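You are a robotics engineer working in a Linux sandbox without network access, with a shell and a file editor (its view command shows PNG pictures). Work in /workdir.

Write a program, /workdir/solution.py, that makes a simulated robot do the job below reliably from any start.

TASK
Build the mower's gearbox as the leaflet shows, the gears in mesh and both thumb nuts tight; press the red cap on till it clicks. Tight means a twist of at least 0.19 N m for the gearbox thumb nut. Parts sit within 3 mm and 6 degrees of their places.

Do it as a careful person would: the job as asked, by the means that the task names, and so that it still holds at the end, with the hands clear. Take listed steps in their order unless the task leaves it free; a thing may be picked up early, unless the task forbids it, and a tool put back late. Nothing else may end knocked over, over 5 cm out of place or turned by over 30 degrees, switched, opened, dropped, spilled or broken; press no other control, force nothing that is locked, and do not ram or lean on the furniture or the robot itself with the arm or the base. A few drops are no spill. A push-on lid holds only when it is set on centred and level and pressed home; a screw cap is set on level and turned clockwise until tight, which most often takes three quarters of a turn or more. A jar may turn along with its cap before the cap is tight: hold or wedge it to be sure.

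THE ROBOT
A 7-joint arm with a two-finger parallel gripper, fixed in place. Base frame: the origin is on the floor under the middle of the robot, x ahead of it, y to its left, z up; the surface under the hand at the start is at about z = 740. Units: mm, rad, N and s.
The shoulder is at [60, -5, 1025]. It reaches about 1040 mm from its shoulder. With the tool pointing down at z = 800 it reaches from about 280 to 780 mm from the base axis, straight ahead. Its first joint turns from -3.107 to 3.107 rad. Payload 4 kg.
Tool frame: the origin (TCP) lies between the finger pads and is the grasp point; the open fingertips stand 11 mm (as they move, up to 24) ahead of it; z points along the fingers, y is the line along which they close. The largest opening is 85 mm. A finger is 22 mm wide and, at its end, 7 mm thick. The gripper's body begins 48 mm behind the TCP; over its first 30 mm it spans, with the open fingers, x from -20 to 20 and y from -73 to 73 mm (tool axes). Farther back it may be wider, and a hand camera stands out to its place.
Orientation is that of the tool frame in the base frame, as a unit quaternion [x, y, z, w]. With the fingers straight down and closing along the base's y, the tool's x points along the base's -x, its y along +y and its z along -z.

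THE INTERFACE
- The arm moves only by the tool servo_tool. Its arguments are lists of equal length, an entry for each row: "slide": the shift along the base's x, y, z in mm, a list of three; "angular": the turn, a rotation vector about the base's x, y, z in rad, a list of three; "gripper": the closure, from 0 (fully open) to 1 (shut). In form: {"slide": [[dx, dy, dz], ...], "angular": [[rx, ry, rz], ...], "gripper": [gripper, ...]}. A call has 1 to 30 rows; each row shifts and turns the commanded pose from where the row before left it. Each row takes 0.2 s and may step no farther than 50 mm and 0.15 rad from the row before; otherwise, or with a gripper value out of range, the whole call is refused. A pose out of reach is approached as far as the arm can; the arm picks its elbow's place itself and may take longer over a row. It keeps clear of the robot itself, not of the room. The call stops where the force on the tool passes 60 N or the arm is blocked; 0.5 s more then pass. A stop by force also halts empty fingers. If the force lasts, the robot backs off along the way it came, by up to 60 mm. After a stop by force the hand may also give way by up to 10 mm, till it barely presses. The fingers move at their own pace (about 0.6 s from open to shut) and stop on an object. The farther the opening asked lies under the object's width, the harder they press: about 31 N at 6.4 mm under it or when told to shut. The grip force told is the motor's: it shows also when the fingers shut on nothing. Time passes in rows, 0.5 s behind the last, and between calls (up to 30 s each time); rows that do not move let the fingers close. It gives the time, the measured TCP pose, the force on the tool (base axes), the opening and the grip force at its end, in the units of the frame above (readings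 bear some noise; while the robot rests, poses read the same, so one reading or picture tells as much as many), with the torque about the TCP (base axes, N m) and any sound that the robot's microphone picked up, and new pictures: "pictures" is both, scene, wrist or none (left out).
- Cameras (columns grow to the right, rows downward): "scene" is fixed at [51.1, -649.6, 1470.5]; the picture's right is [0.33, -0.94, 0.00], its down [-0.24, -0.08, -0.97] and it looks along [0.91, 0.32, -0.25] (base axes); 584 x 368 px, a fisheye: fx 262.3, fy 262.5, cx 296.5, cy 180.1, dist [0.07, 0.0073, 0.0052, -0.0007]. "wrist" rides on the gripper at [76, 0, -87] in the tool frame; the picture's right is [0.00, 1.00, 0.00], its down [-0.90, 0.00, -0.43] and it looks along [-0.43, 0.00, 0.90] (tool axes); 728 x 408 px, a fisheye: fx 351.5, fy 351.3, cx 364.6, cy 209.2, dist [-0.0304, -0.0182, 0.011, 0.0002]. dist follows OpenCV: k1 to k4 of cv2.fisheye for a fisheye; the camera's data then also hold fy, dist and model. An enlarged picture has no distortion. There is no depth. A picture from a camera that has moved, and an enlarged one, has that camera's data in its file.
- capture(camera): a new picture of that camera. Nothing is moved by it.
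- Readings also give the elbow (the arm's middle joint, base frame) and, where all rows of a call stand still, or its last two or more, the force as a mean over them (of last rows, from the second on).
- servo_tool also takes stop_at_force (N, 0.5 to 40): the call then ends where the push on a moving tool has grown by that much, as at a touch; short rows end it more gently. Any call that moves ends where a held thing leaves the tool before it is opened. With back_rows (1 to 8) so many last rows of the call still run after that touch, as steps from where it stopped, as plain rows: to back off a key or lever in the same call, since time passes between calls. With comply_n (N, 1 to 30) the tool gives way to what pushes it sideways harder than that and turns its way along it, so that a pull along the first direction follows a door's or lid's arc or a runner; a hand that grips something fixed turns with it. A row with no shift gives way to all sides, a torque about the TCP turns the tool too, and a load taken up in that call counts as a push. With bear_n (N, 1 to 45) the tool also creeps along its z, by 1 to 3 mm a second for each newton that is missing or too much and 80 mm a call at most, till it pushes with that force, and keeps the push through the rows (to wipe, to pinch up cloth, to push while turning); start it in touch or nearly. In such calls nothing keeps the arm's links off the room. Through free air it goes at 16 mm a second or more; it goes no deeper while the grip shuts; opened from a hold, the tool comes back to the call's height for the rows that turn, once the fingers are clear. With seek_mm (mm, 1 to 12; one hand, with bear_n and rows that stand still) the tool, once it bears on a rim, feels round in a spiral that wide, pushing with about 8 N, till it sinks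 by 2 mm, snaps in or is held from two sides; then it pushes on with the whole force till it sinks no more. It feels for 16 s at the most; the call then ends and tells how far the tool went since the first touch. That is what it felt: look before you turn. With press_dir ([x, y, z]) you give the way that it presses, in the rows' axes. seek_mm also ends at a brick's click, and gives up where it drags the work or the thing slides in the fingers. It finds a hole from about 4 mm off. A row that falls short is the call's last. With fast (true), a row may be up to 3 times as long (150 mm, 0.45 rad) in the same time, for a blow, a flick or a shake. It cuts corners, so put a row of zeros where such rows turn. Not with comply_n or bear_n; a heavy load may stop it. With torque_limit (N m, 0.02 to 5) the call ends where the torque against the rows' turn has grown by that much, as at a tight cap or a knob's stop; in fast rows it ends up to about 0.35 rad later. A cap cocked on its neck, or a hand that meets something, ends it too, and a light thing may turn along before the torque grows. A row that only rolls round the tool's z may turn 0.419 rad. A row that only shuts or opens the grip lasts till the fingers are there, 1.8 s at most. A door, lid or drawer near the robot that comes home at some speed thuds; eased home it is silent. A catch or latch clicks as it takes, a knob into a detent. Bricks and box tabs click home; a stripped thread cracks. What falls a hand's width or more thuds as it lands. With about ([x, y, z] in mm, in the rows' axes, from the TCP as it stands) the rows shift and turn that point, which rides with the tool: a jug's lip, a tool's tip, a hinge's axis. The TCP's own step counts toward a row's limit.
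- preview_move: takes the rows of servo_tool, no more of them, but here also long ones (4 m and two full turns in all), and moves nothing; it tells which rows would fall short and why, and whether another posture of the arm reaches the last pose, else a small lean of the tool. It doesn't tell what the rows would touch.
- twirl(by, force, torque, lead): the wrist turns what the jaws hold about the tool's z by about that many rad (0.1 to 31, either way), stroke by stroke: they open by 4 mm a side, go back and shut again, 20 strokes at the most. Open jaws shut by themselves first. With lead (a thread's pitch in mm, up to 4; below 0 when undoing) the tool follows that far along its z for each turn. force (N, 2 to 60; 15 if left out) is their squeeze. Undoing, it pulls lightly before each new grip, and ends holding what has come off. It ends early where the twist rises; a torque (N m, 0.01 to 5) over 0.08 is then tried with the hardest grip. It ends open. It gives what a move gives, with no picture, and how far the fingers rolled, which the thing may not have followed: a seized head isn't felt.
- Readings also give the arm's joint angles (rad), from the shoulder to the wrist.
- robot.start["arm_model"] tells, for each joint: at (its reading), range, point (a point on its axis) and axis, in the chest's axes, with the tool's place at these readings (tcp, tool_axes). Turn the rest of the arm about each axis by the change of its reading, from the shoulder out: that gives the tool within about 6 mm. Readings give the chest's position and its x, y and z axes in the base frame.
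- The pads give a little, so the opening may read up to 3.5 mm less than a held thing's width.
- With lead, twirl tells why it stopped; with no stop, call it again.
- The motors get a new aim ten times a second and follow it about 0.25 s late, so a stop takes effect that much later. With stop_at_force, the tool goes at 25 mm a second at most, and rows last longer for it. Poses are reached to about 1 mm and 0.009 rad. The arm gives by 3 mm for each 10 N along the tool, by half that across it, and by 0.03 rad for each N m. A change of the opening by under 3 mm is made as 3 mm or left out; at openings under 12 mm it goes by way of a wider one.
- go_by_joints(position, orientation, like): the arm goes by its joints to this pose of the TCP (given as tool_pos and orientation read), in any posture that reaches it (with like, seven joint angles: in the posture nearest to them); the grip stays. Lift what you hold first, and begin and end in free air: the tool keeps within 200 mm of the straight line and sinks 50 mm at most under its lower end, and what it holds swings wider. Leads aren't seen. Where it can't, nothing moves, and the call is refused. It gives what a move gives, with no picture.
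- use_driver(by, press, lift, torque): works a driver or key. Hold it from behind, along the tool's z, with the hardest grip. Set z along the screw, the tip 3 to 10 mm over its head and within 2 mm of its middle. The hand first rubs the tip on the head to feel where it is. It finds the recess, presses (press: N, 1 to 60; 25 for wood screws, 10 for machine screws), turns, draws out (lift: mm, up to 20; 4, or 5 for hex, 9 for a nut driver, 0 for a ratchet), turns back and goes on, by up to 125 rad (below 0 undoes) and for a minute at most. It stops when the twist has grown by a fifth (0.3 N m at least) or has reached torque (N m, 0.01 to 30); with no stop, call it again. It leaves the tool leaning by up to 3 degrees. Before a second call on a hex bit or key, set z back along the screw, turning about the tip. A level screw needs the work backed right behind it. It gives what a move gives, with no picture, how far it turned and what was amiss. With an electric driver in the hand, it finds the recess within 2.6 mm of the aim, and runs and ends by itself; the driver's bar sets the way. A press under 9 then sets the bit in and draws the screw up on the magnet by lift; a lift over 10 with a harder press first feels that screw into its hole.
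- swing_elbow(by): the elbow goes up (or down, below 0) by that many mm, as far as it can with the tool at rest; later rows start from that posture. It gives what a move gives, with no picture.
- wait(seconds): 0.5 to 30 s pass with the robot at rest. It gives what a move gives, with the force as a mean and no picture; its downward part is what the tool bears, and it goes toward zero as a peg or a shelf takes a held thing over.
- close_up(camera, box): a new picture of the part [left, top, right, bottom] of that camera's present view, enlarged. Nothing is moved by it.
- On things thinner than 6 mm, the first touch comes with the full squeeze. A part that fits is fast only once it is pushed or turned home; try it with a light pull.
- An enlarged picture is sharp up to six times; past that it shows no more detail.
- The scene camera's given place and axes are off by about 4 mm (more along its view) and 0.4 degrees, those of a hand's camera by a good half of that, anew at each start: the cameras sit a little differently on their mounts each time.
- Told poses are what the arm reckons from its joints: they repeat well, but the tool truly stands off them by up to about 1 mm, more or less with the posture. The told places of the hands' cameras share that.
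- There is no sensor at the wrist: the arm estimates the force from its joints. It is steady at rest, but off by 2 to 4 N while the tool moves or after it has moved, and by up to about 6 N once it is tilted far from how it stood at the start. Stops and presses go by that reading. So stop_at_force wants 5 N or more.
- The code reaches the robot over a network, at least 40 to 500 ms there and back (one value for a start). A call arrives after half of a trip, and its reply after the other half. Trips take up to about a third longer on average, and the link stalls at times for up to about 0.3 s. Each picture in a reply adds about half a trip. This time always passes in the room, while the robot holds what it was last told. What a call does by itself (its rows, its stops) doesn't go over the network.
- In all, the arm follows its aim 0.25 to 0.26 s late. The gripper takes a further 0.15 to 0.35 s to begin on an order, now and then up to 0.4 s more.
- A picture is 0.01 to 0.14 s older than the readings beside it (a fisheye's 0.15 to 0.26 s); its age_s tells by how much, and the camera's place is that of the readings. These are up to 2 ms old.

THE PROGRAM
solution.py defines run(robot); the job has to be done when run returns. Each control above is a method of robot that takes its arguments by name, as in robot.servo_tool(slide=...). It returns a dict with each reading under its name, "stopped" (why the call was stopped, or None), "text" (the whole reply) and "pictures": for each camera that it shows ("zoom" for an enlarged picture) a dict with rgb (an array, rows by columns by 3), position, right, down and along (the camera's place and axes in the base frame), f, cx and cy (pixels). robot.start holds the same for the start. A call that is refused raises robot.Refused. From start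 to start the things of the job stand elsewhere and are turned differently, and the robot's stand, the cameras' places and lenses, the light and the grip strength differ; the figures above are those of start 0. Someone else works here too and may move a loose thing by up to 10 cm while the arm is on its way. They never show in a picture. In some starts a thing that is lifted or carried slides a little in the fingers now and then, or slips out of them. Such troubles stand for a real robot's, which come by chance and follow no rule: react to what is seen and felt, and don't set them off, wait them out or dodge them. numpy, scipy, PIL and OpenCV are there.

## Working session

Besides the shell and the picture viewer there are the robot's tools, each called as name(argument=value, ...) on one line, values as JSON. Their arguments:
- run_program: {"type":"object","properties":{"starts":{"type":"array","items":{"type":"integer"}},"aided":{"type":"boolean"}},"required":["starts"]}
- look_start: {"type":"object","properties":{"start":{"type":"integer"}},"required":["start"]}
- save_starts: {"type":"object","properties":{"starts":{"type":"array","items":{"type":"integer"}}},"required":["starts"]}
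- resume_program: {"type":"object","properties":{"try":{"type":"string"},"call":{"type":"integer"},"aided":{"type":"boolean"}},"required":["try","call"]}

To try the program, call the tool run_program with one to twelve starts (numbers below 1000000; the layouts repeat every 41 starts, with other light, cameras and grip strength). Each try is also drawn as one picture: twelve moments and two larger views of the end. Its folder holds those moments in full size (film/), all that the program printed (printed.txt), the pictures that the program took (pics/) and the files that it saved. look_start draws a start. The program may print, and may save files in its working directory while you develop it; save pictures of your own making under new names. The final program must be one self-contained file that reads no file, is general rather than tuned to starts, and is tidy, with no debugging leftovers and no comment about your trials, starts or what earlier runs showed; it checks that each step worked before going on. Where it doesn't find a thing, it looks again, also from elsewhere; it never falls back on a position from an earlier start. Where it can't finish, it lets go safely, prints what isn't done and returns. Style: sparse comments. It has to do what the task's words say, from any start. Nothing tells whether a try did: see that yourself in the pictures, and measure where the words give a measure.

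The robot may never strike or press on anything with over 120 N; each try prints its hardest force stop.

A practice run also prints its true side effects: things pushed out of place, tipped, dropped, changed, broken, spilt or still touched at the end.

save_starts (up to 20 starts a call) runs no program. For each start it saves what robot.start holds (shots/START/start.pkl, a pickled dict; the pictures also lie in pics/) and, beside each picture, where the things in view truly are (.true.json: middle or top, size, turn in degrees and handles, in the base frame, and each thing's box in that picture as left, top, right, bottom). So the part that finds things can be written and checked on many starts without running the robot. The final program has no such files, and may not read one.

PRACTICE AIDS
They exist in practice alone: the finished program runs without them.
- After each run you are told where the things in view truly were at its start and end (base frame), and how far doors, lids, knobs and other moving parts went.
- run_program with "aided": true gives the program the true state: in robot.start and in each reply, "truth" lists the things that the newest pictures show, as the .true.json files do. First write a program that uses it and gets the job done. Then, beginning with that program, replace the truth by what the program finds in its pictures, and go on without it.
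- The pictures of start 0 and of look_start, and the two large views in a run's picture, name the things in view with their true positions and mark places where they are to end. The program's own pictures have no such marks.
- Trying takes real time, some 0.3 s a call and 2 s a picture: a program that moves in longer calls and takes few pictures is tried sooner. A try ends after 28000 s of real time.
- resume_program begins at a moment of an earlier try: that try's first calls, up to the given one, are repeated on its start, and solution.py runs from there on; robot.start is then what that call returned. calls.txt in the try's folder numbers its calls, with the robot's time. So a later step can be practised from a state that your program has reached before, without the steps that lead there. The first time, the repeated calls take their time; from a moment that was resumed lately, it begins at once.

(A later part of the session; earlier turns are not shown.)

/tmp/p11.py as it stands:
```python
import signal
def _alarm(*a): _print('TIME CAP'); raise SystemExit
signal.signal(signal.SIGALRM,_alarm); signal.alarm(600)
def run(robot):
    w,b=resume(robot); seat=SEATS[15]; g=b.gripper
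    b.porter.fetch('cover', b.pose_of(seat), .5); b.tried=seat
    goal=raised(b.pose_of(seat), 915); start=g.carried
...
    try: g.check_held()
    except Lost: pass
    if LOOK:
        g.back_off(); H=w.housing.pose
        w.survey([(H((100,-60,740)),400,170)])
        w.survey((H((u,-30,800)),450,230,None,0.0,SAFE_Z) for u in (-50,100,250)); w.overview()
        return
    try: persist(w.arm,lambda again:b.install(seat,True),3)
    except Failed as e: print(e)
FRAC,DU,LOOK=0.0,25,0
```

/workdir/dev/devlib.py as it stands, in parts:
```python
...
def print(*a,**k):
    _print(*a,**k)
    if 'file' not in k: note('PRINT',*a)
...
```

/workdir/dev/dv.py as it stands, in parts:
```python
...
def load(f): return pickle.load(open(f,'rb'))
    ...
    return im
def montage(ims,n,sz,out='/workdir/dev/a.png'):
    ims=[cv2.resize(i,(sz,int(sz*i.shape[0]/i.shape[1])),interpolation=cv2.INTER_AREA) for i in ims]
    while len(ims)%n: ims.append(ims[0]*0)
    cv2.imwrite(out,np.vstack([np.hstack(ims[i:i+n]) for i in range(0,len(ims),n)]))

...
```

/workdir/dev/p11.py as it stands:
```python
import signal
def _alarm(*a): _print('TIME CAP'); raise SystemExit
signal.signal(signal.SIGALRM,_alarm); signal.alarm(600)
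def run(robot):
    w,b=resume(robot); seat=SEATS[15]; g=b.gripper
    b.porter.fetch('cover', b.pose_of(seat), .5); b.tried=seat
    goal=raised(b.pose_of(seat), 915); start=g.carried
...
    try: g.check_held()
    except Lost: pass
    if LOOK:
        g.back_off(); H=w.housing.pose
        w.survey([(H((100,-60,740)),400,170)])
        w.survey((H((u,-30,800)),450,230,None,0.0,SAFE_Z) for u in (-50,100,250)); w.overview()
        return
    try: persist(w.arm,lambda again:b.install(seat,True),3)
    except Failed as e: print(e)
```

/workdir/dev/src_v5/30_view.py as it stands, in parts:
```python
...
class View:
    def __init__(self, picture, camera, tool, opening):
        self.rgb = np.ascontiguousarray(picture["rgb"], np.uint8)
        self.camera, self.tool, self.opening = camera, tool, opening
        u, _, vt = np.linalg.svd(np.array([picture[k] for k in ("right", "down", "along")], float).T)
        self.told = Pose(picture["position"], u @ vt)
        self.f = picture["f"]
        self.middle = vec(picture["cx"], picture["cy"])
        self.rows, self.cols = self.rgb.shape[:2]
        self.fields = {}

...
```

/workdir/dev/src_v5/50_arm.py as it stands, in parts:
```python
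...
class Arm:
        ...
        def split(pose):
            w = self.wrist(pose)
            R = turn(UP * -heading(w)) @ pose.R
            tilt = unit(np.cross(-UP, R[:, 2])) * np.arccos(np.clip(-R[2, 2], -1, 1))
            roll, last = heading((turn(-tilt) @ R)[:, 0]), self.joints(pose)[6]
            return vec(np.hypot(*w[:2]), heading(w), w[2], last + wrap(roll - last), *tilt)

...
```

```bash
cd /workdir && cat dev/devlib.py; cat dev/p1.py; cat dev/mkres.sh dev/mk11.sh; awk '$2>790 && $2<900' runs/050_start38/calls.txt | awk '{printf "%s:%s:%s ", $1,$2,$4}'; echo; ls runs/050_start38/pics | sed -n '150,200p' | tr '\n' ' '
```

```text
import pickle,time,base64,zlib
LOG=open('log.txt','w')
def note(*a): print(*a,file=LOG,flush=True)
NAMES={'thumb nut':'thumb nut','bronze bushing':'bushing','belt pulley':'pulley','gearbox thumb nut':'thumb nut','gearbox cover':'cover','red shaft cap':'red cap','drilled block':'rack'}
W=[None]; NC=[0]
def hp(p): return W[0].housing.pose.inv(p) if W[0] and W[0].housing else np.array(p)
class Rec:
    """wraps robot, keeps truth, logs"""
    def __init__(s,robot): s.r=robot; s.truth=None; s.start=robot.start; s.Refused=robot.Refused
    def __getattr__(s,k):
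        f=getattr(s.r,k)
        def g(**a):
            r=f(**a); NC[0]+=1
            if isinstance(r,dict) and r.get('truth') is not None and k=='close_up': s.truth=r['truth']
            if k!='close_up':
                o={x:y for x,y in a.items() if x not in('slide','angular','gripper')}
                d='%d rows %s %s g%.2f'%(len(a['slide']),np.sum(a['slide'],0).round(1),np.degrees(np.sum(a['angular'],0)).round(1),a['gripper'][-1]) if 'slide' in a else k
                extra=[l for l in r['text'].split('\n') if not l.startswith(('time','tool_pos','orientation','wrist_','grip_w','finger_f','joint ang','elbow','chest','truth'))]
                note('  #%d t%.0f'%(NC[0],r['time']),d,o or '','->',hp(r['tool_pos']).round(1),'F',r['wrist_force'],'T',r['wrist_torque'],'w',r['grip_width'],r['finger_force'],' | '.join(extra)[:400])
            return r
        return g
_n=[0]
_look=Arm.look
def look(self,target,radius):
    v=_look(self,target,radius); name='v%03d'%_n[0]; _n[0]+=1; v.name=name
    cv2.imwrite(name+'.png',v.rgb[:,:,::-1])
    w=W[0]; g=getattr(w,'gripper',None)
    pickle.dump(dict(told=(v.told.p,v.told.R),f=v.f,middle=v.middle,tool=(v.tool.p,v.tool.R),opening=v.opening,truth=self.robot.truth,error=self.camera.error,cast=self.camera.cast,bench=self.camera.bench,t=self.reading['time'],
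      state=state(w) if w else None, held=(g.held.kind,g.grip.p,g.grip.R) if g and g.held else None),open(name+'.pkl','wb'))
    note('  #%d look'%NC[0],name,hp(target).round(0))
    return v
Arm.look=look
np.set_printoptions(precision=2,suppress=True,linewidth=170)
def state(w):
    f=lambda L:[(t.kind,t.pose.p.tolist(),t.pose.R.tolist(),float(t.trust),bool(t.inspected)) for t in L]
    c=w.arm.camera
    return dict(fixed=f(w.fixed),loose=f(w.loose),error=c.error.tolist(),cast=c.cast.tolist(),bench=float(c.bench),shoulder=w.arm.shoulder.tolist(),closure=w.arm.closure,lens_at=w.arm.lens_at.tolist(),middles=list(map(float,w.gripper.middles)) if hasattr(w,'gripper') else [],n=_n[0],nc=NC[0],
       lens={k:(v if k!='rgb' else v.shape) for k,v in w.arm.lens.items() if k in('rgb','f','cx','cy','dist')})
def restore(robot,s):
    arm=Arm.__new__(Arm); arm.robot=robot; arm.reading=robot.r.wait(seconds=0.5); arm.shoulder=np.array(s['shoulder']); arm.lens=dict(s['lens']); arm.lens['rgb']=np.zeros(arm.lens['rgb'])
    arm.camera=Camera(); arm.camera.mount(np.array(s['error'])); arm.camera.cast=np.array(s['cast'],np.float32); arm.camera.bench=s['bench']; arm.closure=s['closure']; arm.at_rest=True; arm.clicked=False; arm.lens_at=np.array(s.get('lens_at',(76,0,-88)))
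    w=World(arm)
    def f(L):
        out=[]
        for k,p,R,t,i in L: out.append(Thing(k,Pose(p,np.array(R)),t)); out[-1].inspected=i
        return out
    w.fixed=f(s['fixed']); w.loose=f(s['loose']); w.housing=w.fixed[0]; _n[0]=s['n']; NC[0]=s['nc']+1; W[0]=w
    return w
def save_state(w,name): pickle.dump(state(w),open('state_%s.pkl'%name,'wb')); note('STATE',name,'call',NC[0])
def truth_of(th):
    T=W[0].arm.robot.truth or []
    c=[(np.linalg.norm(th.centre-t['centre']),t) for t in T if NAMES.get(t['name'],t['name'])==th.kind]
    if not c: return 'no truth'
    t=min(c,key=lambda x:x[0])[1]
    return 'true %s tilt %s z %s yaw %.0f'%(hp(t['centre']).round(1),t['tilt'],t['foot_top_z'],t['yaw']-np.degrees(W[0].housing.pose.yaw))
def show(x):
    if isinstance(x,Thing): return '<%s %s tilt %.0f trust %.2f>'%(x.kind,hp(x.centre).round(1),np.degrees(x.tilt),x.trust)
    if isinstance(x,Pose): return '<P %s>'%hp(x.p).round(1)
    if isinstance(x,View): return getattr(x,'name','view')
    if isinstance(x,(list,tuple)): return '['+' '.join(show(y) for y in x[:6])+']'
    if isinstance(x,Seat): return x.kind
    if isinstance(x,Plan): return '<plan %.2f lean %.0f x %.0f holdcost %.2f open %.0f>'%(x.cost,np.degrees(x.hold.lean)*np.sign(-x.hold.pose.axis[0]),x.hold.pose(x.hold.middle)[0],x.hold.cost,x.opening)
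    if isinstance(x,(float,np.floating)): return '%.2f'%x
    if isinstance(x,np.ndarray): return str(x.round(3)) if x.size<8 else 'arr'
    if isinstance(x,np.bool_): return str(x)
    return str(x)[:40] if isinstance(x,(str,int,bool,type(None))) else type(x).__name__
def trace(cls,*names):
    for n in names:
        def mk(f,n):
            def g(self,*a,**k):
                note('>',n,*[show(x) for x in a]); t=time.time()
                try: r=f(self,*a,**k)
                except Exception as e: note('!',n,repr(e)); raise
                th=[x for x in a if isinstance(x,Thing)]
                note('<',n,show(r),*([show(th[0]),truth_of(th[0])] if th else []),'%.0fs'%(time.time()-t)); return r
            return g
        setattr(cls,n,mk(getattr(cls,n),n))
trace(World,'inspect','examine','hunt','gather','overview','circuit')
trace(Gripper,'take','locate','release')
trace(Porter,'fetch','put_aside','make_room','clear','put_back','uncover','dislodge','shift_cover')
trace(Builder,'present','insert','engage','screw','find_at','settle','angle_of')
_sight=Gripper.sight
def sight(self,view):
    g0=self.grip; _sight(self,view); v=score([view],self.held.model,self.held.pose,self.world.fixed)[0]
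    note('  sight',(self.grip(self.zone)-g0(self.zone)).round(1),np.degrees(rotvec_of(self.grip.R@g0.R.T)).round(1),'score %.2f'%v,show(self.held),truth_of(self.held))
Gripper.sight=sight
_lower=Builder.lower
def lower(self,pose,z,*a,**k):
    _lower(self,pose,z,*a,**k); g=self.gripper; note('  @ lower to %.1f: height %.1f off'%(z,g.height),(g.carried(g.foot)-pose(g.foot))[:2].round(1),'rot',np.degrees(rotvec_of(g.carried.R@pose.R.T)).round(1))
Builder.lower=lower
_phase=phase
def phase(views,thing,lines,count,others=()):
    a,c=_phase(views,thing,lines,count,others); note('  phase',thing.kind,count,'%.1f contrast %.2f'%(np.degrees(a+thing.pose.yaw-W[0].housing.pose.yaw)%(360/count),c),truth_of(thing)); return a,c
_install=Builder.install
def install(self,seat,again):
    k=SEATS.index(seat)
    if not again: note('=====',k,seat.kind,'t',self.arm.reading['time'])
    try: _install(self,seat,again)
    except Failed: raise
    except Exception as e: note('BUG',__import__('traceback').format_exc()); _print('BUG',repr(e)); raise SystemExit
    save_state(self.world,'%02d'%(k+1))
Builder.install=install
_print=print
def print(*a,**k):
    _print(*a,**k)
    if 'file' not in k: note('PRINT',*a)
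_binit=Builder.__init__
def binit(self,world): _binit(self,world); W[0]=world; world.gripper=self.gripper
Builder.__init__=binit
def resume(robot):
    robot=Rec(robot); w=restore(robot,STATE); b=Builder(w); b.gripper.middles=list(STATE.get('middles',[])); return w,b
_run=run
_take_stock=World.take_stock
def take_stock(w):
    _take_stock(w); save_state(w,'00')
    note('stock: missing',{k:n-len(w.of_kind(k)) for k,n in STOCK.items() if n!=len(w.of_kind(k))})
World.take_stock=take_stock
def run(robot):
    t=time.time(); _run(Rec(robot)); _print('calls',NC[0],'views',_n[0],'real %.0f'%(time.time()-t),'MB',__import__('resource').getrusage(0).ru_maxrss//1024)
#!/bin/bash
# mkres.sh statefile script
cd /workdir
python -c "
import pickle,sys
s=pickle.load(open('$1','rb')); s=s.get('state',s); import base64,zlib; print('STATE=pickle.loads(zlib.decompress(base64.b64decode(%r)))'%base64.b64encode(zlib.compress(pickle.dumps(s)))); print('resume at call',s['nc'],file=sys.stderr)" > /tmp/res.py
dev/mk.sh dev/devlib.py /tmp/res.py $2
#!/bin/bash
# mk11.sh state FRAC DU LOOK
cd /workdir; (cat dev/p11.py; echo "FRAC,DU,LOOK=$2,$3,$4") > /tmp/p11.py; dev/mkres.sh $1 /tmp/p11.py
406:790.6:servo_tool 407:791.6:swing_elbow 408:794.2:servo_tool 409:796.3:servo_tool 410:797.7:servo_tool 411:797.8:close_up 412:801.0:servo_tool 413:802.5:servo_tool 414:802.6:close_up 415:807.9:servo_tool 416:808.8:swing_elbow 417:810.2:servo_tool 418:810.3:close_up 419:811.9:swing_elbow 420:815.3:servo_tool 421:816.7:servo_tool 422:816.8:close_up 423:819.7:servo_tool 424:821.1:servo_tool 425:821.2:close_up 426:824.6:servo_tool 427:826.0:servo_tool 428:826.2:close_up 429:830.8:servo_tool 430:832.8:servo_tool 431:832.9:close_up 432:843.0:servo_tool 433:844.4:servo_tool 434:844.5:close_up 435:848.9:servo_tool 436:849.9:swing_elbow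 437:851.3:servo_tool 438:851.4:close_up 439:866.9:swing_elbow 440:871.1:servo_tool 441:872.5:servo_tool 442:872.6:close_up 443:877.0:servo_tool 444:878.0:swing_elbow 445:879.4:servo_tool 446:879.5:close_up 447:892.1:swing_elbow 448:897.0:servo_tool 449:898.4:servo_tool 450:898.5:close_up 
1187_zoom.png 1190_zoom.json 1190_zoom.png 1194_zoom.json 1194_zoom.png 1198_zoom.json 1198_zoom.png 1202_zoom.json 1202_zoom.png 1206_zoom.json 1206_zoom.png 1209_zoom.json 1209_zoom.png 1214_zoom.json 1214_zoom.png 1218_zoom.json 1218_zoom.png 121_zoom.json 121_zoom.png 1222_zoom.json 1222_zoom.png 1227_zoom.json 1227_zoom.png 1231_zoom.json 1231_zoom.png 1235_zoom.json 1235_zoom.png 1240_zoom.json 1240_zoom.png 1245_zoom.json 1245_zoom.png 1250_zoom.json 1250_zoom.png 1254_zoom.json 1254_zoom.png 1257_zoom.json 1257_zoom.png 1260_zoom.json 1260_zoom.png 1263_zoom.json 1263_zoom.png 1267_zoom.json 1267_zoom.png 126_zoom.json 126_zoom.png 1272_zoom.json 1272_zoom.png 1276_zoom.json 1276_zoom.png 1281_zoom.json 1281_zoom.png 
```

```bash
cd /workdir && sed -n 2136,2443p solution.py
```

```text
    def put_back(self):
        """Puts down what the hand holds, as it holds it."""
        gripper = self.gripper
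        thing, hold = gripper.held, Hold(gripper.grip, gripper.zone, gripper.width)
        thing.pose = gripper.carried
        poses = (site.best(hold)[1] for sites in self.resting_sites(thing) for site in sites)
        self.put_down(next(filter(None, poses), gripper.origin))


# ---------------------------------------------------------------- the build

class Seat:
    """Where a part belongs in the housing's axes, the height at which it first meets something, and how far
    the hand may lean while it fits the part."""

    def __init__(self, kind, u, v, z, mouth, lean=0.27):
        self.kind, self.place, self.z, self.mouth, self.lean = kind, vec(u, v, z), z, mouth, lean


SEATS = [Seat("bushing", AXLES[0], 0, 756, 770), Seat("bushing", AXLES[3], 0, 756, 770),
         Seat("dowel pin", *DOWELS[0], 815, 826, 0.75), Seat("dowel pin", *DOWELS[1], 815, 826, 0.75),
         Seat("plain shaft", AXLES[1], 0, 754, 770, 0.75), Seat("plain shaft", AXLES[2], 0, 754, 770, 0.75),
         Seat("output shaft", AXLES[3], 0, 756, 778, 0.5), Seat("input shaft", AXLES[0], 0, 756, 778, 0.75),
         Seat("short spacer", AXLES[1], 0, 770, 834), Seat("long spacer", AXLES[2], 0, 770, 834),
         Seat("double gear", AXLES[1], 0, 779, 834), Seat("double gear", AXLES[2], 0, 792, 834),
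         Seat("bronze gear", AXLES[3], 0, 804.5, 836),
         Seat("long spacer", AXLES[1], 0, 803, 834), Seat("short spacer", AXLES[2], 0, 816, 834),
         Seat("cover", 0, 0, 826, 864, 0.5),
         Seat("thumb nut", STUDS[0], 0, 831, STUD_Z, 0), Seat("thumb nut", STUDS[1], 0, 831, STUD_Z, 0),
         Seat("pulley", AXLES[0], 0, 836, 864), Seat("red cap", AXLES[0], 0, 855, 864)]
HEX_SHAFTS = {"bronze gear": ("output shaft", 822.5), "pulley": ("input shaft", 852.6)}
NUDGES = vec(0, 1, -1, 2, -2, 3) / 6
PITCH, TIGHT, TIGHT_ENOUGH = 1.25, 0.3, 0.24
TRIES, PATIENCE = 7, 3000.0


def persist(arm, step, tries):
    """Runs step(again) until it works, or has been tried often or long enough."""
    deadline = arm.reading["time"] + PATIENCE
    for attempt in range(tries):
        try:
            return step(attempt > 0)
        except Exception as trouble:
            print(f"Trouble: {trouble}.")
        if arm.reading["time"] > deadline:
            break
    raise Failed("a step kept failing")


class Builder:
    def __init__(self, world):
        self.world, self.arm, self.pilot = world, world.arm, world.pilot
        self.gripper = Gripper(world)
        self.porter = Porter(world, self.gripper)
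        self.tried, self.tight = None, False

    def pose_of(self, seat):
        return self.world.housing.pose @ Pose(seat.place)

    def angle_of(self, thing, lines, count):
        """The turn of a fitted part's teeth or flats, in the housing's axes."""
        others, views = self.world.others(thing), []
        for side in (0, 1.2, -1.2):
            top = thing.pose(UP * lines[0][:, 2].max())
            views.append(self.pilot.view_from(top, 160, 32, self.arm.azimuth(top) + side + SIDES, 0.3))
            pose = refine(views, thing.model, thing.pose, vec(1, 1, 0.5, 0.003, 0.003, 1e-4), 1.5, others)
            angle, contrast = phase(views, Thing(thing.kind, pose), lines, count, others)
            if contrast > 0.15:
                break
        return angle + thing.pose.yaw - self.world.housing.pose.yaw

    def gates(self, seat):
        """What the part must be turned to on its way down: (its flats or teeth, their count, their angle, the
        height at which they meet their mates)."""
        model, gates = MODELS[seat.kind], []
        if seat.kind in HEX_SHAFTS:
            kind, z = HEX_SHAFTS[seat.kind]
            shaft = next(thing for thing in self.world.fixed if thing.kind == kind)
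            gates.append((model.hex_edges(), 6, self.angle_of(shaft, shaft.model.hex_edges(), 6), z))
        if "gear" in seat.kind:
            mate = [thing for thing in self.world.fixed if thing.model.teeth][-1]
            pinion = wrap(self.angle_of(mate, mate.model.tooth_edges(-1), 12), PI / 6)
            gates.append((model.tooth_edges(0), 28, PI / 28 - pinion * 12 / 28, seat.z + 11.3))
        return gates

    def present(self, seat, spin):
        """Brings the held part over its seat; gives the seat's pose as the camera sees it from there, and that view."""
        gripper, housing, pose = self.gripper, self.world.housing, self.pose_of(seat)
        gripper.carry(raised(pose, max(seat.mouth + 15, RIM_Z + 6), spin))
        view = self.arm.look(gripper.carried(gripper.foot) - 25 * UP, 100)
        gripper.sight(view)
        others = self.world.others(housing) + [gripper.held]

        def place(x):
            return housing.pose.turned(UP * x[3], pose.p).moved(x[:3])

        x, support = fit([view], visible_edges(housing.model, others, 2), place, np.zeros(4), (1.5, 1.5, 0.5, 0.002),
                         (10, 6, 4, 2, 2))
        return pose.moved(x[:3] * (1, 1, 0) * (support > 0.25)), view

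    def lower(self, pose, z, force=12):
        self.gripper.move(raised(pose, z), 2.0, stop_at_force=force)

    def descend(self, pose, z, past, feel, force=12):
        """Lowers the part towards z; if it is caught before a height and may feel for its way in, lets it.
        Gives its pose if it got past that height."""
        gripper = self.gripper
        self.lower(pose, z, force)
        if gripper.height > past and feel:
            self.arm.bear_down(8, seek_mm=3)
            gripper.check_held()
            shift = (gripper.carried(gripper.foot) - pose(gripper.foot)) * (1, 1, 0)
            if np.linalg.norm(shift) > 4.5:
                return None
            pose = pose.moved(shift)
            if gripper.height > z + 8:
                self.lower(pose, z, force)
        if gripper.height > past:
            gripper.look_at_held()
        return pose if gripper.height <= past else None

    def engage(self, pose, period, z):
        """Takes the part past the height where its teeth or flats meet their mates, turning it a little when they catch."""
        gripper = self.gripper
        for nudge in NUDGES * period:
            aim = raised(pose, z + 2, nudge)
            if gripper.height < z + 1:
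                gripper.move(raised(gripper.carried, z + 2), 2.0)
            gripper.move(aim, 2.0, stop_at_force=12)
            self.lower(aim, z - 7)
            if gripper.height < z - 3.5:
                return aim
        return None

    def insert(self, seat, spin, gates, feel):
        """One attempt to lower the held part onto its seat; tells whether it got there."""
        gripper = self.gripper
        self.arm.clicked = False
        base, view = self.present(seat, spin)
        aims = [angle - phase([view], gripper.held, lines, count)[0] for lines, count, angle, _ in gates]
        if gates:
            spin += wrap(aims[0] - spin, 2 * PI / gates[0][1])
        pose = raised(base, seat.mouth + 4, spin)
        gripper.move(pose, 5.0, stop_at_force=10)
        if seat.kind == "thumb nut":
            return bool(self.descend(pose, seat.z, seat.mouth + 1, False, 6))
        if seat.kind == "red cap":
            pose = self.descend(pose, seat.z - 8, seat.z + 4, feel, 6)
            if pose:
                self.arm.bear_down(22)
            return bool(pose)
        if gates:
            pose = self.descend(pose, gates[0][3] + 2, seat.mouth - 4, feel)
        for aim, (_, count, _, z) in zip(aims, gates):
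            pose = pose and self.engage(raised(pose, z, wrap(aim - pose.yaw + base.yaw, 2 * PI / count)), 2 * PI / count, z)
        if seat.kind == "cover":
            pose = self.descend(pose, 846, seat.mouth - 6, feel)
        return bool(pose and self.descend(pose, seat.z - 8, seat.z + 3.5, feel) and gripper.height > seat.z - 5)

    def place(self, seat):
        gripper = self.gripper
        gates = self.gates(seat)
        spin = self.porter.fetch(seat.kind, self.pose_of(seat), seat.lean)
        self.tried, self.tight = seat, False
        for attempt in range(3):
            if self.insert(seat, spin, gates, feel=attempt > 0):
                if seat.kind == "thumb nut":
                    gripper.held = None
                    self.screw()
                else:
                    gripper.release()
                gripper.back_off()
                return
            gripper.move(gripper.carried.moved(UP * (seat.mouth + 10 - gripper.height)), 3.0)
        raise Failed(f"the {seat.kind} did not go into its place")

    def find_at(self, seat, from_here=False):
        """The part, if it stands at or over its seat."""
        model, pose = MODELS[seat.kind], self.pose_of(seat)
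        centre, radius = pose(model.centre), np.clip(0.5 * model.size + 15, 35, 170)
        shifts = grid(span(1, 0.5), span(1, 0.5), span(2, 1))
        freedom = vec(0.7, 0.7, 1.5, 0.005, 0.005, 0.002)
        views = []
        for side in [None] * from_here + [0.0, 1.3, -1.3]:
            if side is None:
                views.append(self.arm.look(centre, radius))
            else:
                views.append(self.pilot.view_from(centre, max(3 * radius, 170), radius, self.arm.azimuth(centre) + side + SIDES, 0.45))
            found = [search(views, model, [raised(pose, z)], shifts, 1.0, self.world.fixed, freedom)
                     for z in np.arange(seat.z, seat.mouth + 3, 4)]
            trust, best = max(found, key=lambda f: f[0] * (1.0 if f[1].p[2] < seat.z + 2.5 else 0.85))
            if trust > (LIKELY + SURE) / 2 and (len(views) > 1 or from_here and best.p[2] < seat.z + 2.5):
                break
        return Thing(seat.kind, best, trust) if trust > 0.9 * LIKELY else None

    def screw(self):
        """Turns the nut between the fingers until it has held the torque twice in a row."""
        lowest, firm = self.arm.pose.p[2] - 13, 0
        for _ in range(9):
            stopped = self.arm.call("twirl", by=12, force=20, torque=TIGHT, lead=PITCH) or ""
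            slipping = re.search(r"at about ([\d.]+) N m", stopped)
            firm = firm + 1 if "torque asked" in stopped or slipping and float(slipping[1]) >= TIGHT_ENOUGH else 0
            if firm == 2 or "nothing" in stopped or self.arm.pose.p[2] < lowest:
                break
        self.tight = firm == 2

    def hand_over(self, part, hold):
        """The hand's pose for a hold on a part that stands on its seat's axis."""
        _, pose, _ = Site(self.world, part, spins(part.pose)).best(hold)
        if pose is None:
            raise Failed(f"the hand has no room at the {part.kind}")
        return pose @ hold.pose.moved(self.gripper.middle).inv

    def tighten(self, seat, nut):
        """Goes on turning the nut until it sits on the cover and holds the torque."""
        arm, hold = self.arm, holds("thumb nut")[0]
        for attempt in range(4):
            if self.tight and nut.pose.p[2] < seat.z + 3.5:
                return
            if attempt > 1 and nut.pose.p[2] > seat.mouth - 4:
                self.world.loose.append(nut)
                raise Failed("the thumb nut did not take its thread")
            nut.pose = raised(self.pose_of(seat), nut.pose.p[2])
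            tool = self.hand_over(nut, hold)
            self.pilot.travel(tool.moved(UP * 40), hold.width + 13)
            arm.go(tool, 4.0, stop_at_force=8)
            if not arm.is_at(tool, 3):
                raise Failed("the fingers did not get down to the thumb nut")
            self.screw()
            self.gripper.back_off()
            nut = self.find_at(seat)
            if not nut:
                self.world.lost_at.append(self.pose_of(seat).p)
                raise Lost("the thumb nut fell off its stud")
        raise Failed("the thumb nut did not get tight")

    def press_cap(self, seat, cap):
        """Presses on the cap with the shut fingertips."""
        tool = self.hand_over(cap, holds("red cap")[0])
        tool = Pose(self.pose_of(seat).p * (1, 1, 0) + UP * (cap.pose.p[2] + cap.model.height + fingertip(0)), facing(tool.yaw))
        self.pilot.travel(tool.moved(UP * 30), 0)
        self.arm.go(tool.moved(UP * -8), 2.0, stop_at_force=6)
        for force in (20, 32, 44):
            if not self.arm.clicked:
                self.arm.bear_down(force)
        self.gripper.back_off()
        if not self.arm.clicked:
            raise Failed("the red cap did not click")

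    def settle(self, seat, from_here=False):
        """Checks that the part is in its place and finishes fitting it."""
        part = self.find_at(seat, from_here)
        if part and seat.kind == "red cap" and not self.arm.clicked:
            self.press_cap(seat, part)
            part = self.find_at(seat)
        if not part:
            return False
        self.world.loose = [thing for thing in self.world.loose if thing not in self.world.collides(part)]
        if seat.kind == "thumb nut":
            self.tighten(seat, part)
        elif part.pose.p[2] > seat.z + 2.5:
            self.world.loose.append(part)
            return False
        part.pose = self.pose_of(seat)
        self.world.fixed.append(part)
        return True

    def recover(self):
        self.gripper.back_off()
        if self.gripper.held:
            self.porter.put_back()

    def install(self, seat, again):
        if again:
            self.recover()
            if self.tried is seat and self.settle(seat):
                return
            self.world.gather(seat.kind, self.world.unfitted(seat.kind))
        self.place(seat)
        if not self.settle(seat, from_here=True):
            self.world.lost_at.append(self.pose_of(seat).p)
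            raise Lost(f"the {seat.kind} did not stay in its place")

    def withdraw(self):
        """Leaves the hand empty, open and clear of the work."""
        with suppress(Failed):
            persist(self.arm, lambda again: self.recover(), 2)
        if self.gripper.held:
            self.arm.shift(UP * (BENCH_Z - self.gripper.height), 2.0, stop_at_force=6)
            self.gripper.release()
            self.gripper.back_off()
        self.arm.set_opening(FULL_OPENING)
        self.gripper.back_off()


def run(robot):
    world = World(Arm(robot))
    builder = Builder(world)
    to_do = list(SEATS)
    try:
        persist(world.arm, lambda again: world.take_stock(), 3)
        while to_do:
            persist(world.arm, partial(builder.install, to_do[0]), TRIES)
            to_do.pop(0)
        print("The gearbox is built.")
    except Failed as trouble:
        print(f"Stopped, as {trouble}. Not fitted: {', '.join(seat.kind for seat in to_do)}.")
    builder.withdraw()
```

```bash
cd /workdir && cat dev/mont.py; awk '$2>740 && $2<800' runs/050_start38/calls.txt | awk '{printf "%s:%s:%s ", $1,$2,$4}'; echo; python - <<'E'
import glob,json,os,numpy as np,cv2
fs=sorted(glob.glob('runs/050_start38/pics/*_zoom.json'),key=lambda f:int(os.path.basename(f).split('_')[0]))
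print(json.load(open(fs[0])).keys())
out=[]
g=np.array([685,-16,783.])
for f in fs:
    n=int(os.path.basename(f).split('_')[0])
    if not 370<n<700: continue
    j=json.load(open(f))
    d=g-np.array(j['position']); x=d@np.array(j['right']); y=d@np.array(j['down']); z=d@np.array(j['along'])
    im=cv2.imread(f[:-5]+'.png')
    u,v=j['f']*x/z+j['cx'],j['f']*y/z+j['cy']
    if z>0 and 0<u<im.shape[1] and 0<v<im.shape[0]:
        print(n,round(u),round(v),round(z),im.shape)
        t=cv2.resize(im,(420,420)); cv2.putText(t,str(n),(5,20),0,0.7,(0,255,255),2); out.append(t)
out=out[:6]
while len(out)<6: out.append(np.zeros_like(out[0]))
cv2.imwrite('dev/a.png',np.vstack([np.hstack(out[:3]),np.hstack(out[3:])]))
E
```

```text
import sys,cv2,numpy as np
out=sys.argv[1]; n=int(sys.argv[2]); sz=int(sys.argv[3]); fs=sys.argv[4:]
ims=[]
for f in fs:
    im=cv2.imread(f); h,w=im.shape[:2]; k=sz/max(h,w)
    im=cv2.resize(im,(int(w*k),int(h*k)),interpolation=cv2.INTER_AREA if k<1 else cv2.INTER_CUBIC)
    cv2.putText(im,f.split('/')[-1][:-4],(5,18),0,0.55,(0,0,255),2)
    ims.append(im)
H=max(i.shape[0] for i in ims); W=max(i.shape[1] for i in ims)
ims=[cv2.copyMakeBorder(i,0,H-i.shape[0],0,W-i.shape[1],0) for i in ims]
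while len(ims)%n: ims.append(ims[0]*0)
cv2.imwrite(out,np.vstack([np.hstack(ims[i:i+n]) for i in range(0,len(ims),n)]))
380:741.8:servo_tool 381:743.4:servo_tool 382:745.8:servo_tool 383:747.0:wait 384:747.1:close_up 385:748.8:swing_elbow 386:754.3:servo_tool 387:755.2:swing_elbow 388:756.9:servo_tool 389:758.9:servo_tool 390:759.0:close_up 391:760.3:swing_elbow 392:765.0:servo_tool 393:767.0:servo_tool 394:767.1:close_up 395:772.4:servo_tool 396:774.0:servo_tool 397:775.4:servo_tool 398:775.6:close_up 399:776.6:servo_tool 400:779.2:servo_tool 401:780.4:wait 402:780.5:close_up 403:782.4:servo_tool 404:784.0:servo_tool 405:788.2:servo_tool 406:790.6:servo_tool 407:791.6:swing_elbow 408:794.2:servo_tool 409:796.3:servo_tool 410:797.7:servo_tool 411:797.8:close_up 
dict_keys(['position', 'right', 'down', 'along', 'f', 'cx', 'cy', 'age_s'])
468 316 77 322 (728, 728, 3)
539 176 337 441 (728, 728, 3)
542 625 362 444 (728, 728, 3)
674 179 336 440 (728, 728, 3)
677 628 360 444 (728, 728, 3)
```

View /workdir/dev/a.png

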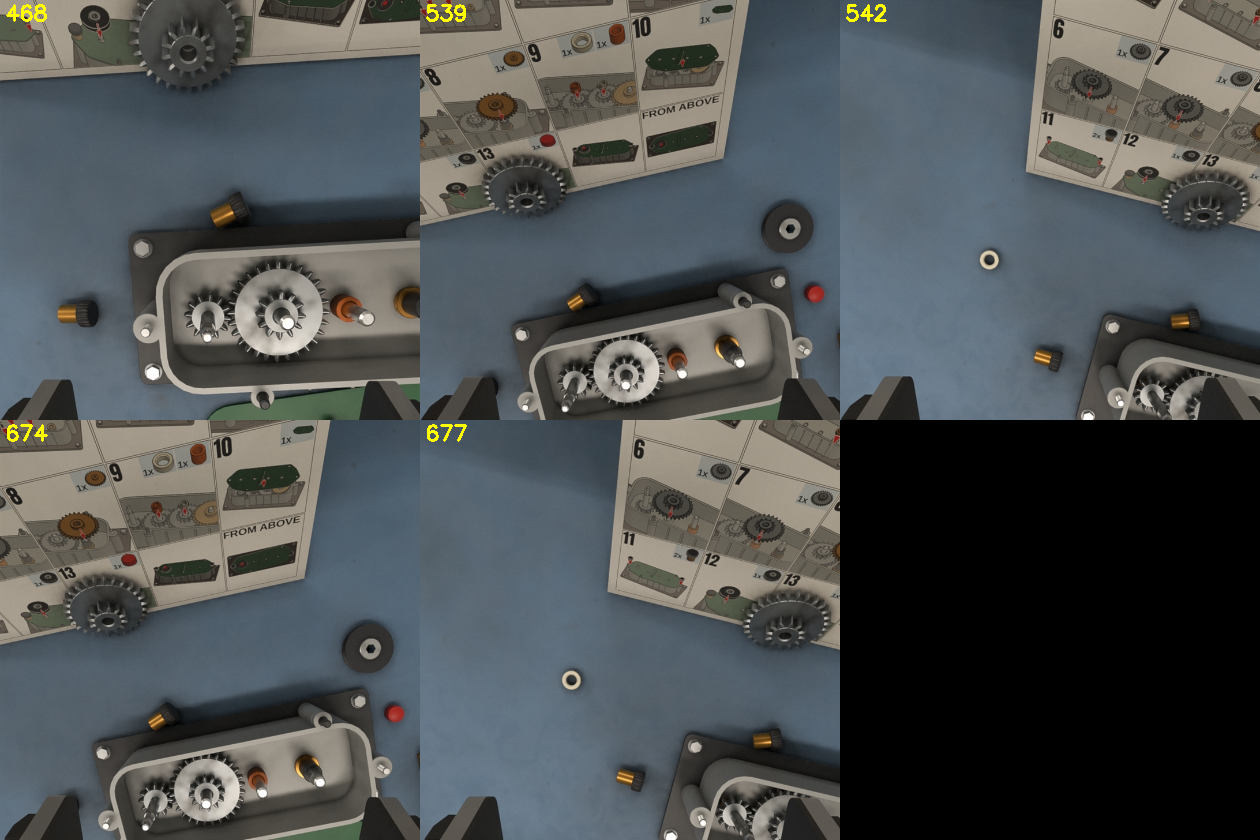

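```bash
cd /workdir && sed -n 783,870p solution.py; sed -n 1030,1146p solution.py; cat dev/p11.py | head -50
```

```text
def match(views, model, pose, shifts, coarse, others=()):
    """Scores from 0 to 1 for the model at the pose moved by each shift, and the share of it that is in sight."""
    sums, counts, whole = np.zeros((2, len(shifts))), np.zeros((2, 1)), 0
    moves = (shifts - shifts.mean(0)).astype(np.float32)
    pose = pose.moved(shifts.mean(0))
    for view in views:
        if not view.inside(view.project(pose(model.centre)), -model.size / 3 * view.scale(pose.p + model.centre)):
            continue
        camera = view.pose
        P, T, S, colour = model.marks(pose.inv(camera.p))
        whole = max(whole, len(P))
        points = pose(np.vstack([P, S]))
        show = view.shows(points, others)
        q = ((points[show] - camera.p) @ camera.R).astype(np.float32) + (moves @ camera.R.astype(np.float32))[:, None]
        uv = q[..., :2] * (np.float32(view.f) / np.maximum(q[..., 2:], 1)) + view.middle.astype(np.float32)
        inside, n = view.inside(uv), show[:len(P)].sum()
        _, normal = view.trace(points[show][:n], T[show[:len(P)]] @ pose.R.T)
        doubled = np.c_[normal[:, 0] ** 2 - normal[:, 1] ** 2, 2 * normal[:, 0] * normal[:, 1]].astype(np.float32)
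        field = view.field(view.pixels(uv[:, :n]), 0.5 * coarse * view.scale(pose(model.centre)))
        sums[0] += np.einsum("ijk,jk,ij->i", field, doubled, inside[:, :n])
        sums[1] += np.sum(view.likeness[view.pixels(uv[:, n:], 2), colour[show[len(P):]]] * inside[:, n:], 1) / 255
        counts += [[n], [show.sum() - n]]
    edges, colours = sums / (counts + [[0.1 * whole + 1], [1]])
    return np.maximum(edges, 0) * (0.3 + 0.7 * colours) / model.clarity, counts[0, 0] / max(whole, 1)


def visible_edges(model, others=(), step=None):
    def edges(view, pose):
        P, T = model.edges(pose.inv(view.eye), step or max(model.size / 90, 0.8))
        show = view.shows(pose(P), others)
        return P[show], T[show]
    return edges


def refine(views, model, pose, spread, reach, others=()):
    """The pose fitted to the pictures from up to reach mm away; spread is in mm and rad, in the base's axes."""
    centre = pose(model.centre)
    pixels = reach * max(view.scale(centre) for view in views)
    reaches = np.geomspace(max(pixels, 3.0), 2.0, 4 + (pixels > 12) + (pixels > 24))

    def place(x):
        return pose.turned(x[3:], centre).moved(x[:3])

    return place(fit(views, visible_edges(model, others), place, np.zeros(6), spread, reaches)[0])


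def score(views, model, pose, others=()):
    distance = min((np.linalg.norm(view.eye - pose(model.centre)) for view in views), default=0)
    value, in_sight = match(views, model, pose, np.zeros((1, 3)), max(0.8, distance / 280), others)
    return value[0], in_sight


def search(views, model, poses, shifts, coarse, others=(), spread=FLAT, tries=3, ground=None):
    """The best (score, pose) among the poses, each moved by each shift and the likeliest ones refined."""
    rough = []
    for pose in poses:
        free = shifts[ground.clears(pose(model.kernel), shifts)] if ground else shifts
        if len(free):
            values, _ = match(views, model, pose, free, coarse, others)
            rough.append((values.max(), pose.moved(free[values.argmax()])))
    rough.sort(key=lambda r: -r[0])
    fine = [refine(views, model, pose, spread, 1.5 * coarse, others) for value, pose in rough[:tries] if value > 0.08]
    return max([(score(views, model, pose, others)[0], pose) for pose in fine], key=lambda r: r[0], default=(0.0, poses[0]))


def phase(views, thing, lines, count, others=()):
    """The turn about a part's axis at which its teeth or flats fit the pictures best, and how clearly they do."""
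    angles = np.arange(48) * 2 * PI / count / 48
    values = np.zeros(len(angles))
    for view in views:
        blur = 0.3 * view.scale(thing.centre)
        for k, angle in enumerate(angles):
            pose = thing.pose @ Pose.flat(0, 0, 0, angle)
            P, T = pose(lines[0]), lines[1] @ pose.R.T
            show = view.shows(P, others) & ~thing.hides(P + 0.6 * unit(view.eye - P), view.eye)
            values[k] += view.agreement(P[show], T[show], blur).sum() / (show.sum() + 10) / len(views)
    values = sum(np.roll(values, k) * w for k, w in zip(range(-2, 3), (1, 2, 3, 2, 1))) / 9
    return angles[values.argmax()], values.max() - np.median(values)


def patch(half, step):
    return grid(span(half, step), span(half, step), (0,))


def spun(model, x, y, z, yaws):
    """A fixture's poses with its middle over (x, y)."""
    return [Pose.flat(x, y, z, yaw).moved(-turn(UP * yaw) @ model.centre * (1, 1, 0)) for yaw in yaws]


SIDES = vec(0, 0.8, -0.8, 1.6, -1.6, 2.3, -2.3)
SAFE_Z = 1060.0


class Clearance:
    """Tells how far points stay from the things round a place."""
    MARGINS = (1.0, 2.0, 4.0, 7.0, 11.0)

    def __init__(self, blocks, centre, half=330):
        self.map = HeightMap(blocks, centre - half, centre + half, 1.0, BENCH_Z)
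        self.levels = [np.round(10 * self.map.grown(margin) + 9).astype(np.int16) for margin in self.MARGINS]

    def __call__(self, points):
        kept = 0.0
        for margin, heights in zip(self.MARGINS, self.levels):
            if (self.map.at(points, heights) > 10 * points[:, 2]).any():
                break
            kept = margin
        return kept

    def blocks_sight(self, eye, target):
        """1 if the target is hidden from the eye, 0.5 if the line of sight grazes something, else 0."""
        ray = target + np.linspace(0.04, 1, 50)[:, None] * (eye - target)
        grazes = (self.map.at(ray, self.levels[-1]) > 10 * ray[:, 2]) & (ray[:, 2] > target[2] + 25)
        return max((self.map.at(ray) > ray[:, 2]).any(), 0.5 * grazes.any())


class Pilot:
    """Moves the hand over the things on the bench."""

    def __init__(self, arm, obstacles):
        self.arm, self.obstacles = arm, obstacles

    def rise(self, pose, height):
        heights = np.linspace(pose.p[2], height, int(max(height - pose.p[2], 0) / 30) + 2)[1:]
        return [self.arm.within_reach(pose.moved(UP * max(z - pose.p[2], 0))) for z in heights]

    def untwist(self):
        """Brings the arm back to its elbow-up posture; tells whether the hand had to leave its place for that."""
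        arm = self.arm
        if abs(arm.reading["joint angles"][2]) > 0.25:
            arm.call("swing_elbow", by=150)
        if np.abs(arm.joints(arm.pose) - arm.reading["joint angles"]).max() < 0.9:
            return False
        arm.follow([(pose, FAST) for pose in self.rise(arm.pose, SAFE_Z)])
        roll = arm.joints(arm.pose)[6]
        pose = arm.within_reach(arm.pose @ Pose.flat(0, 0, 0, np.clip(roll, -2.4, 2.4) - roll))
        with suppress(arm.robot.Refused):
            arm.call("go_by_joints", position=pose.p.tolist(), orientation=Rotation.from_matrix(pose.R).as_quat().tolist(),
                     like=arm.joints(pose).tolist())
        return True

    def route(self, target, opening, load):
        """The lowest clear way to the target: the poses up and across, and those down."""
        arm, start = self.arm, self.arm.pose
        room = HeightMap(self.obstacles(), arm.shoulder - 1400, arm.shoulder + 1400, 4.0, BENCH_Z)
        tops = room.grown(20) + 18
        openings = np.linspace(arm.opening, opening, int(abs(opening - arm.opening) / 30) + 2)
        points = np.vstack([hand_points(round(width))[::3] for width in openings] + [load])

        def plumb(pose):
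            return any(np.linalg.norm((pose.p - end.p)[:2]) < 3 and np.allclose(pose.R, end.R, atol=0.02) for end in (start, target))

        def intrusion(pose):
            P = pose(points)
            return max(0.0, np.max(room.at(P, tops) - P[:, 2]))

        routes = []
        for height in np.arange(min(start.p[2], target.p[2]), max(1130, start.p[2] + 1), 35):
            up, down = self.rise(start, height), self.rise(target, height)
            across = arm.swing(up[-1], down[-1])
            checked = [pose for pose in up + across + down if not plumb(pose)] + down[-1:] * int(np.ptp(openings) > 2)
            routes.append((sum(map(intrusion, checked)), up + across, down[::-1] + [target]))
            if routes[-1][0] == 0:
                break
        return min(routes, key=lambda route: route[0])[1:]

    def travel(self, target, opening=None, load=np.zeros((0, 3))):
        """Goes up, across and down to the target, and sets the opening before it goes down.
        load holds points of what is carried, in the tool's axes."""
        arm = self.arm
        self.untwist()
        for _ in range(3):
            across, down = self.route(target, arm.opening if opening is None else opening, load)
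            stopped = arm.follow([(pose, FAST) for pose in across])
            if not stopped and not self.untwist() and arm.is_at(across[-1], 15):
                if opening is not None:
                    arm.set_opening(opening)
                stopped = arm.follow([(pose, SLOW if pose.p[2] < target.p[2] + 35 else 2 * SLOW) for pose in down], rest=2)
                if not stopped and arm.is_at(target, 8):
                    return
            if stopped:
                break
        raise Failed(f"the hand did not get through ({stopped or 'out of reach'})")

    def view_from(self, target, distance, radius, yaws=None, slant=0.0, lowest=0.0, without=None):
        """Looks at the target from about that far, slanted so much from straight above."""
        arm = self.arm
        clearance = Clearance(self.obstacles(), target)
        screen = Clearance(self.obstacles(without), target) if without else None
        if yaws is None:
            yaws = arm.azimuth(target) + SIDES
        options = []
        for k, yaw in enumerate(yaws):
            for extra in (0, 0.15, -0.15, 0.3, -0.3, 0.45, 0.6, 0.8):
                for farther in (1, 1.25, 1.6, 2.2, 3):
                    pose = arm.viewpoint(target, distance * farther, yaw, FREE_SIGHT - slant + extra)
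                    if arm.ease(pose) > 0.15 and pose.p[2] > lowest:
                        hidden = 1.5 * screen.blocks_sight(pose(LENS), target) if screen else 0
                        options.append((abs(extra) + 0.02 * k + farther + hidden, pose))
        for _, pose in sorted(options, key=lambda option: option[0]):
            if clearance(pose(hand_points(FULL_OPENING)) - 20 * UP) > 10:
                self.travel(pose, FULL_OPENING)
                return arm.look(target, radius)
        raise Failed("no place to look from")

import signal
def _alarm(*a): _print('TIME CAP'); raise SystemExit
signal.signal(signal.SIGALRM,_alarm); signal.alarm(600)
def run(robot):
    w,b=resume(robot); seat=SEATS[15]; g=b.gripper
    b.porter.fetch('cover', b.pose_of(seat), .5); b.tried=seat
    goal=raised(b.pose_of(seat), 915); start=g.carried
    g.carry(goal.moved((start(HANDLE)-goal(HANDLE))*(1,1,0)*FRAC+w.housing.pose.R@vec(DU,0,0)))
    w.arm.set_opening(g.width+12); w.arm.set_opening(0)
    try: g.check_held()
    except Lost: pass
    if LOOK:
        g.back_off(); H=w.housing.pose
        w.survey([(H((100,-60,740)),400,170)])
        w.survey((H((u,-30,800)),450,230,None,0.0,SAFE_Z) for u in (-50,100,250)); w.overview()
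        return
    try: persist(w.arm,lambda again:b.install(seat,True),3)
    except Failed as e: print(e)
```

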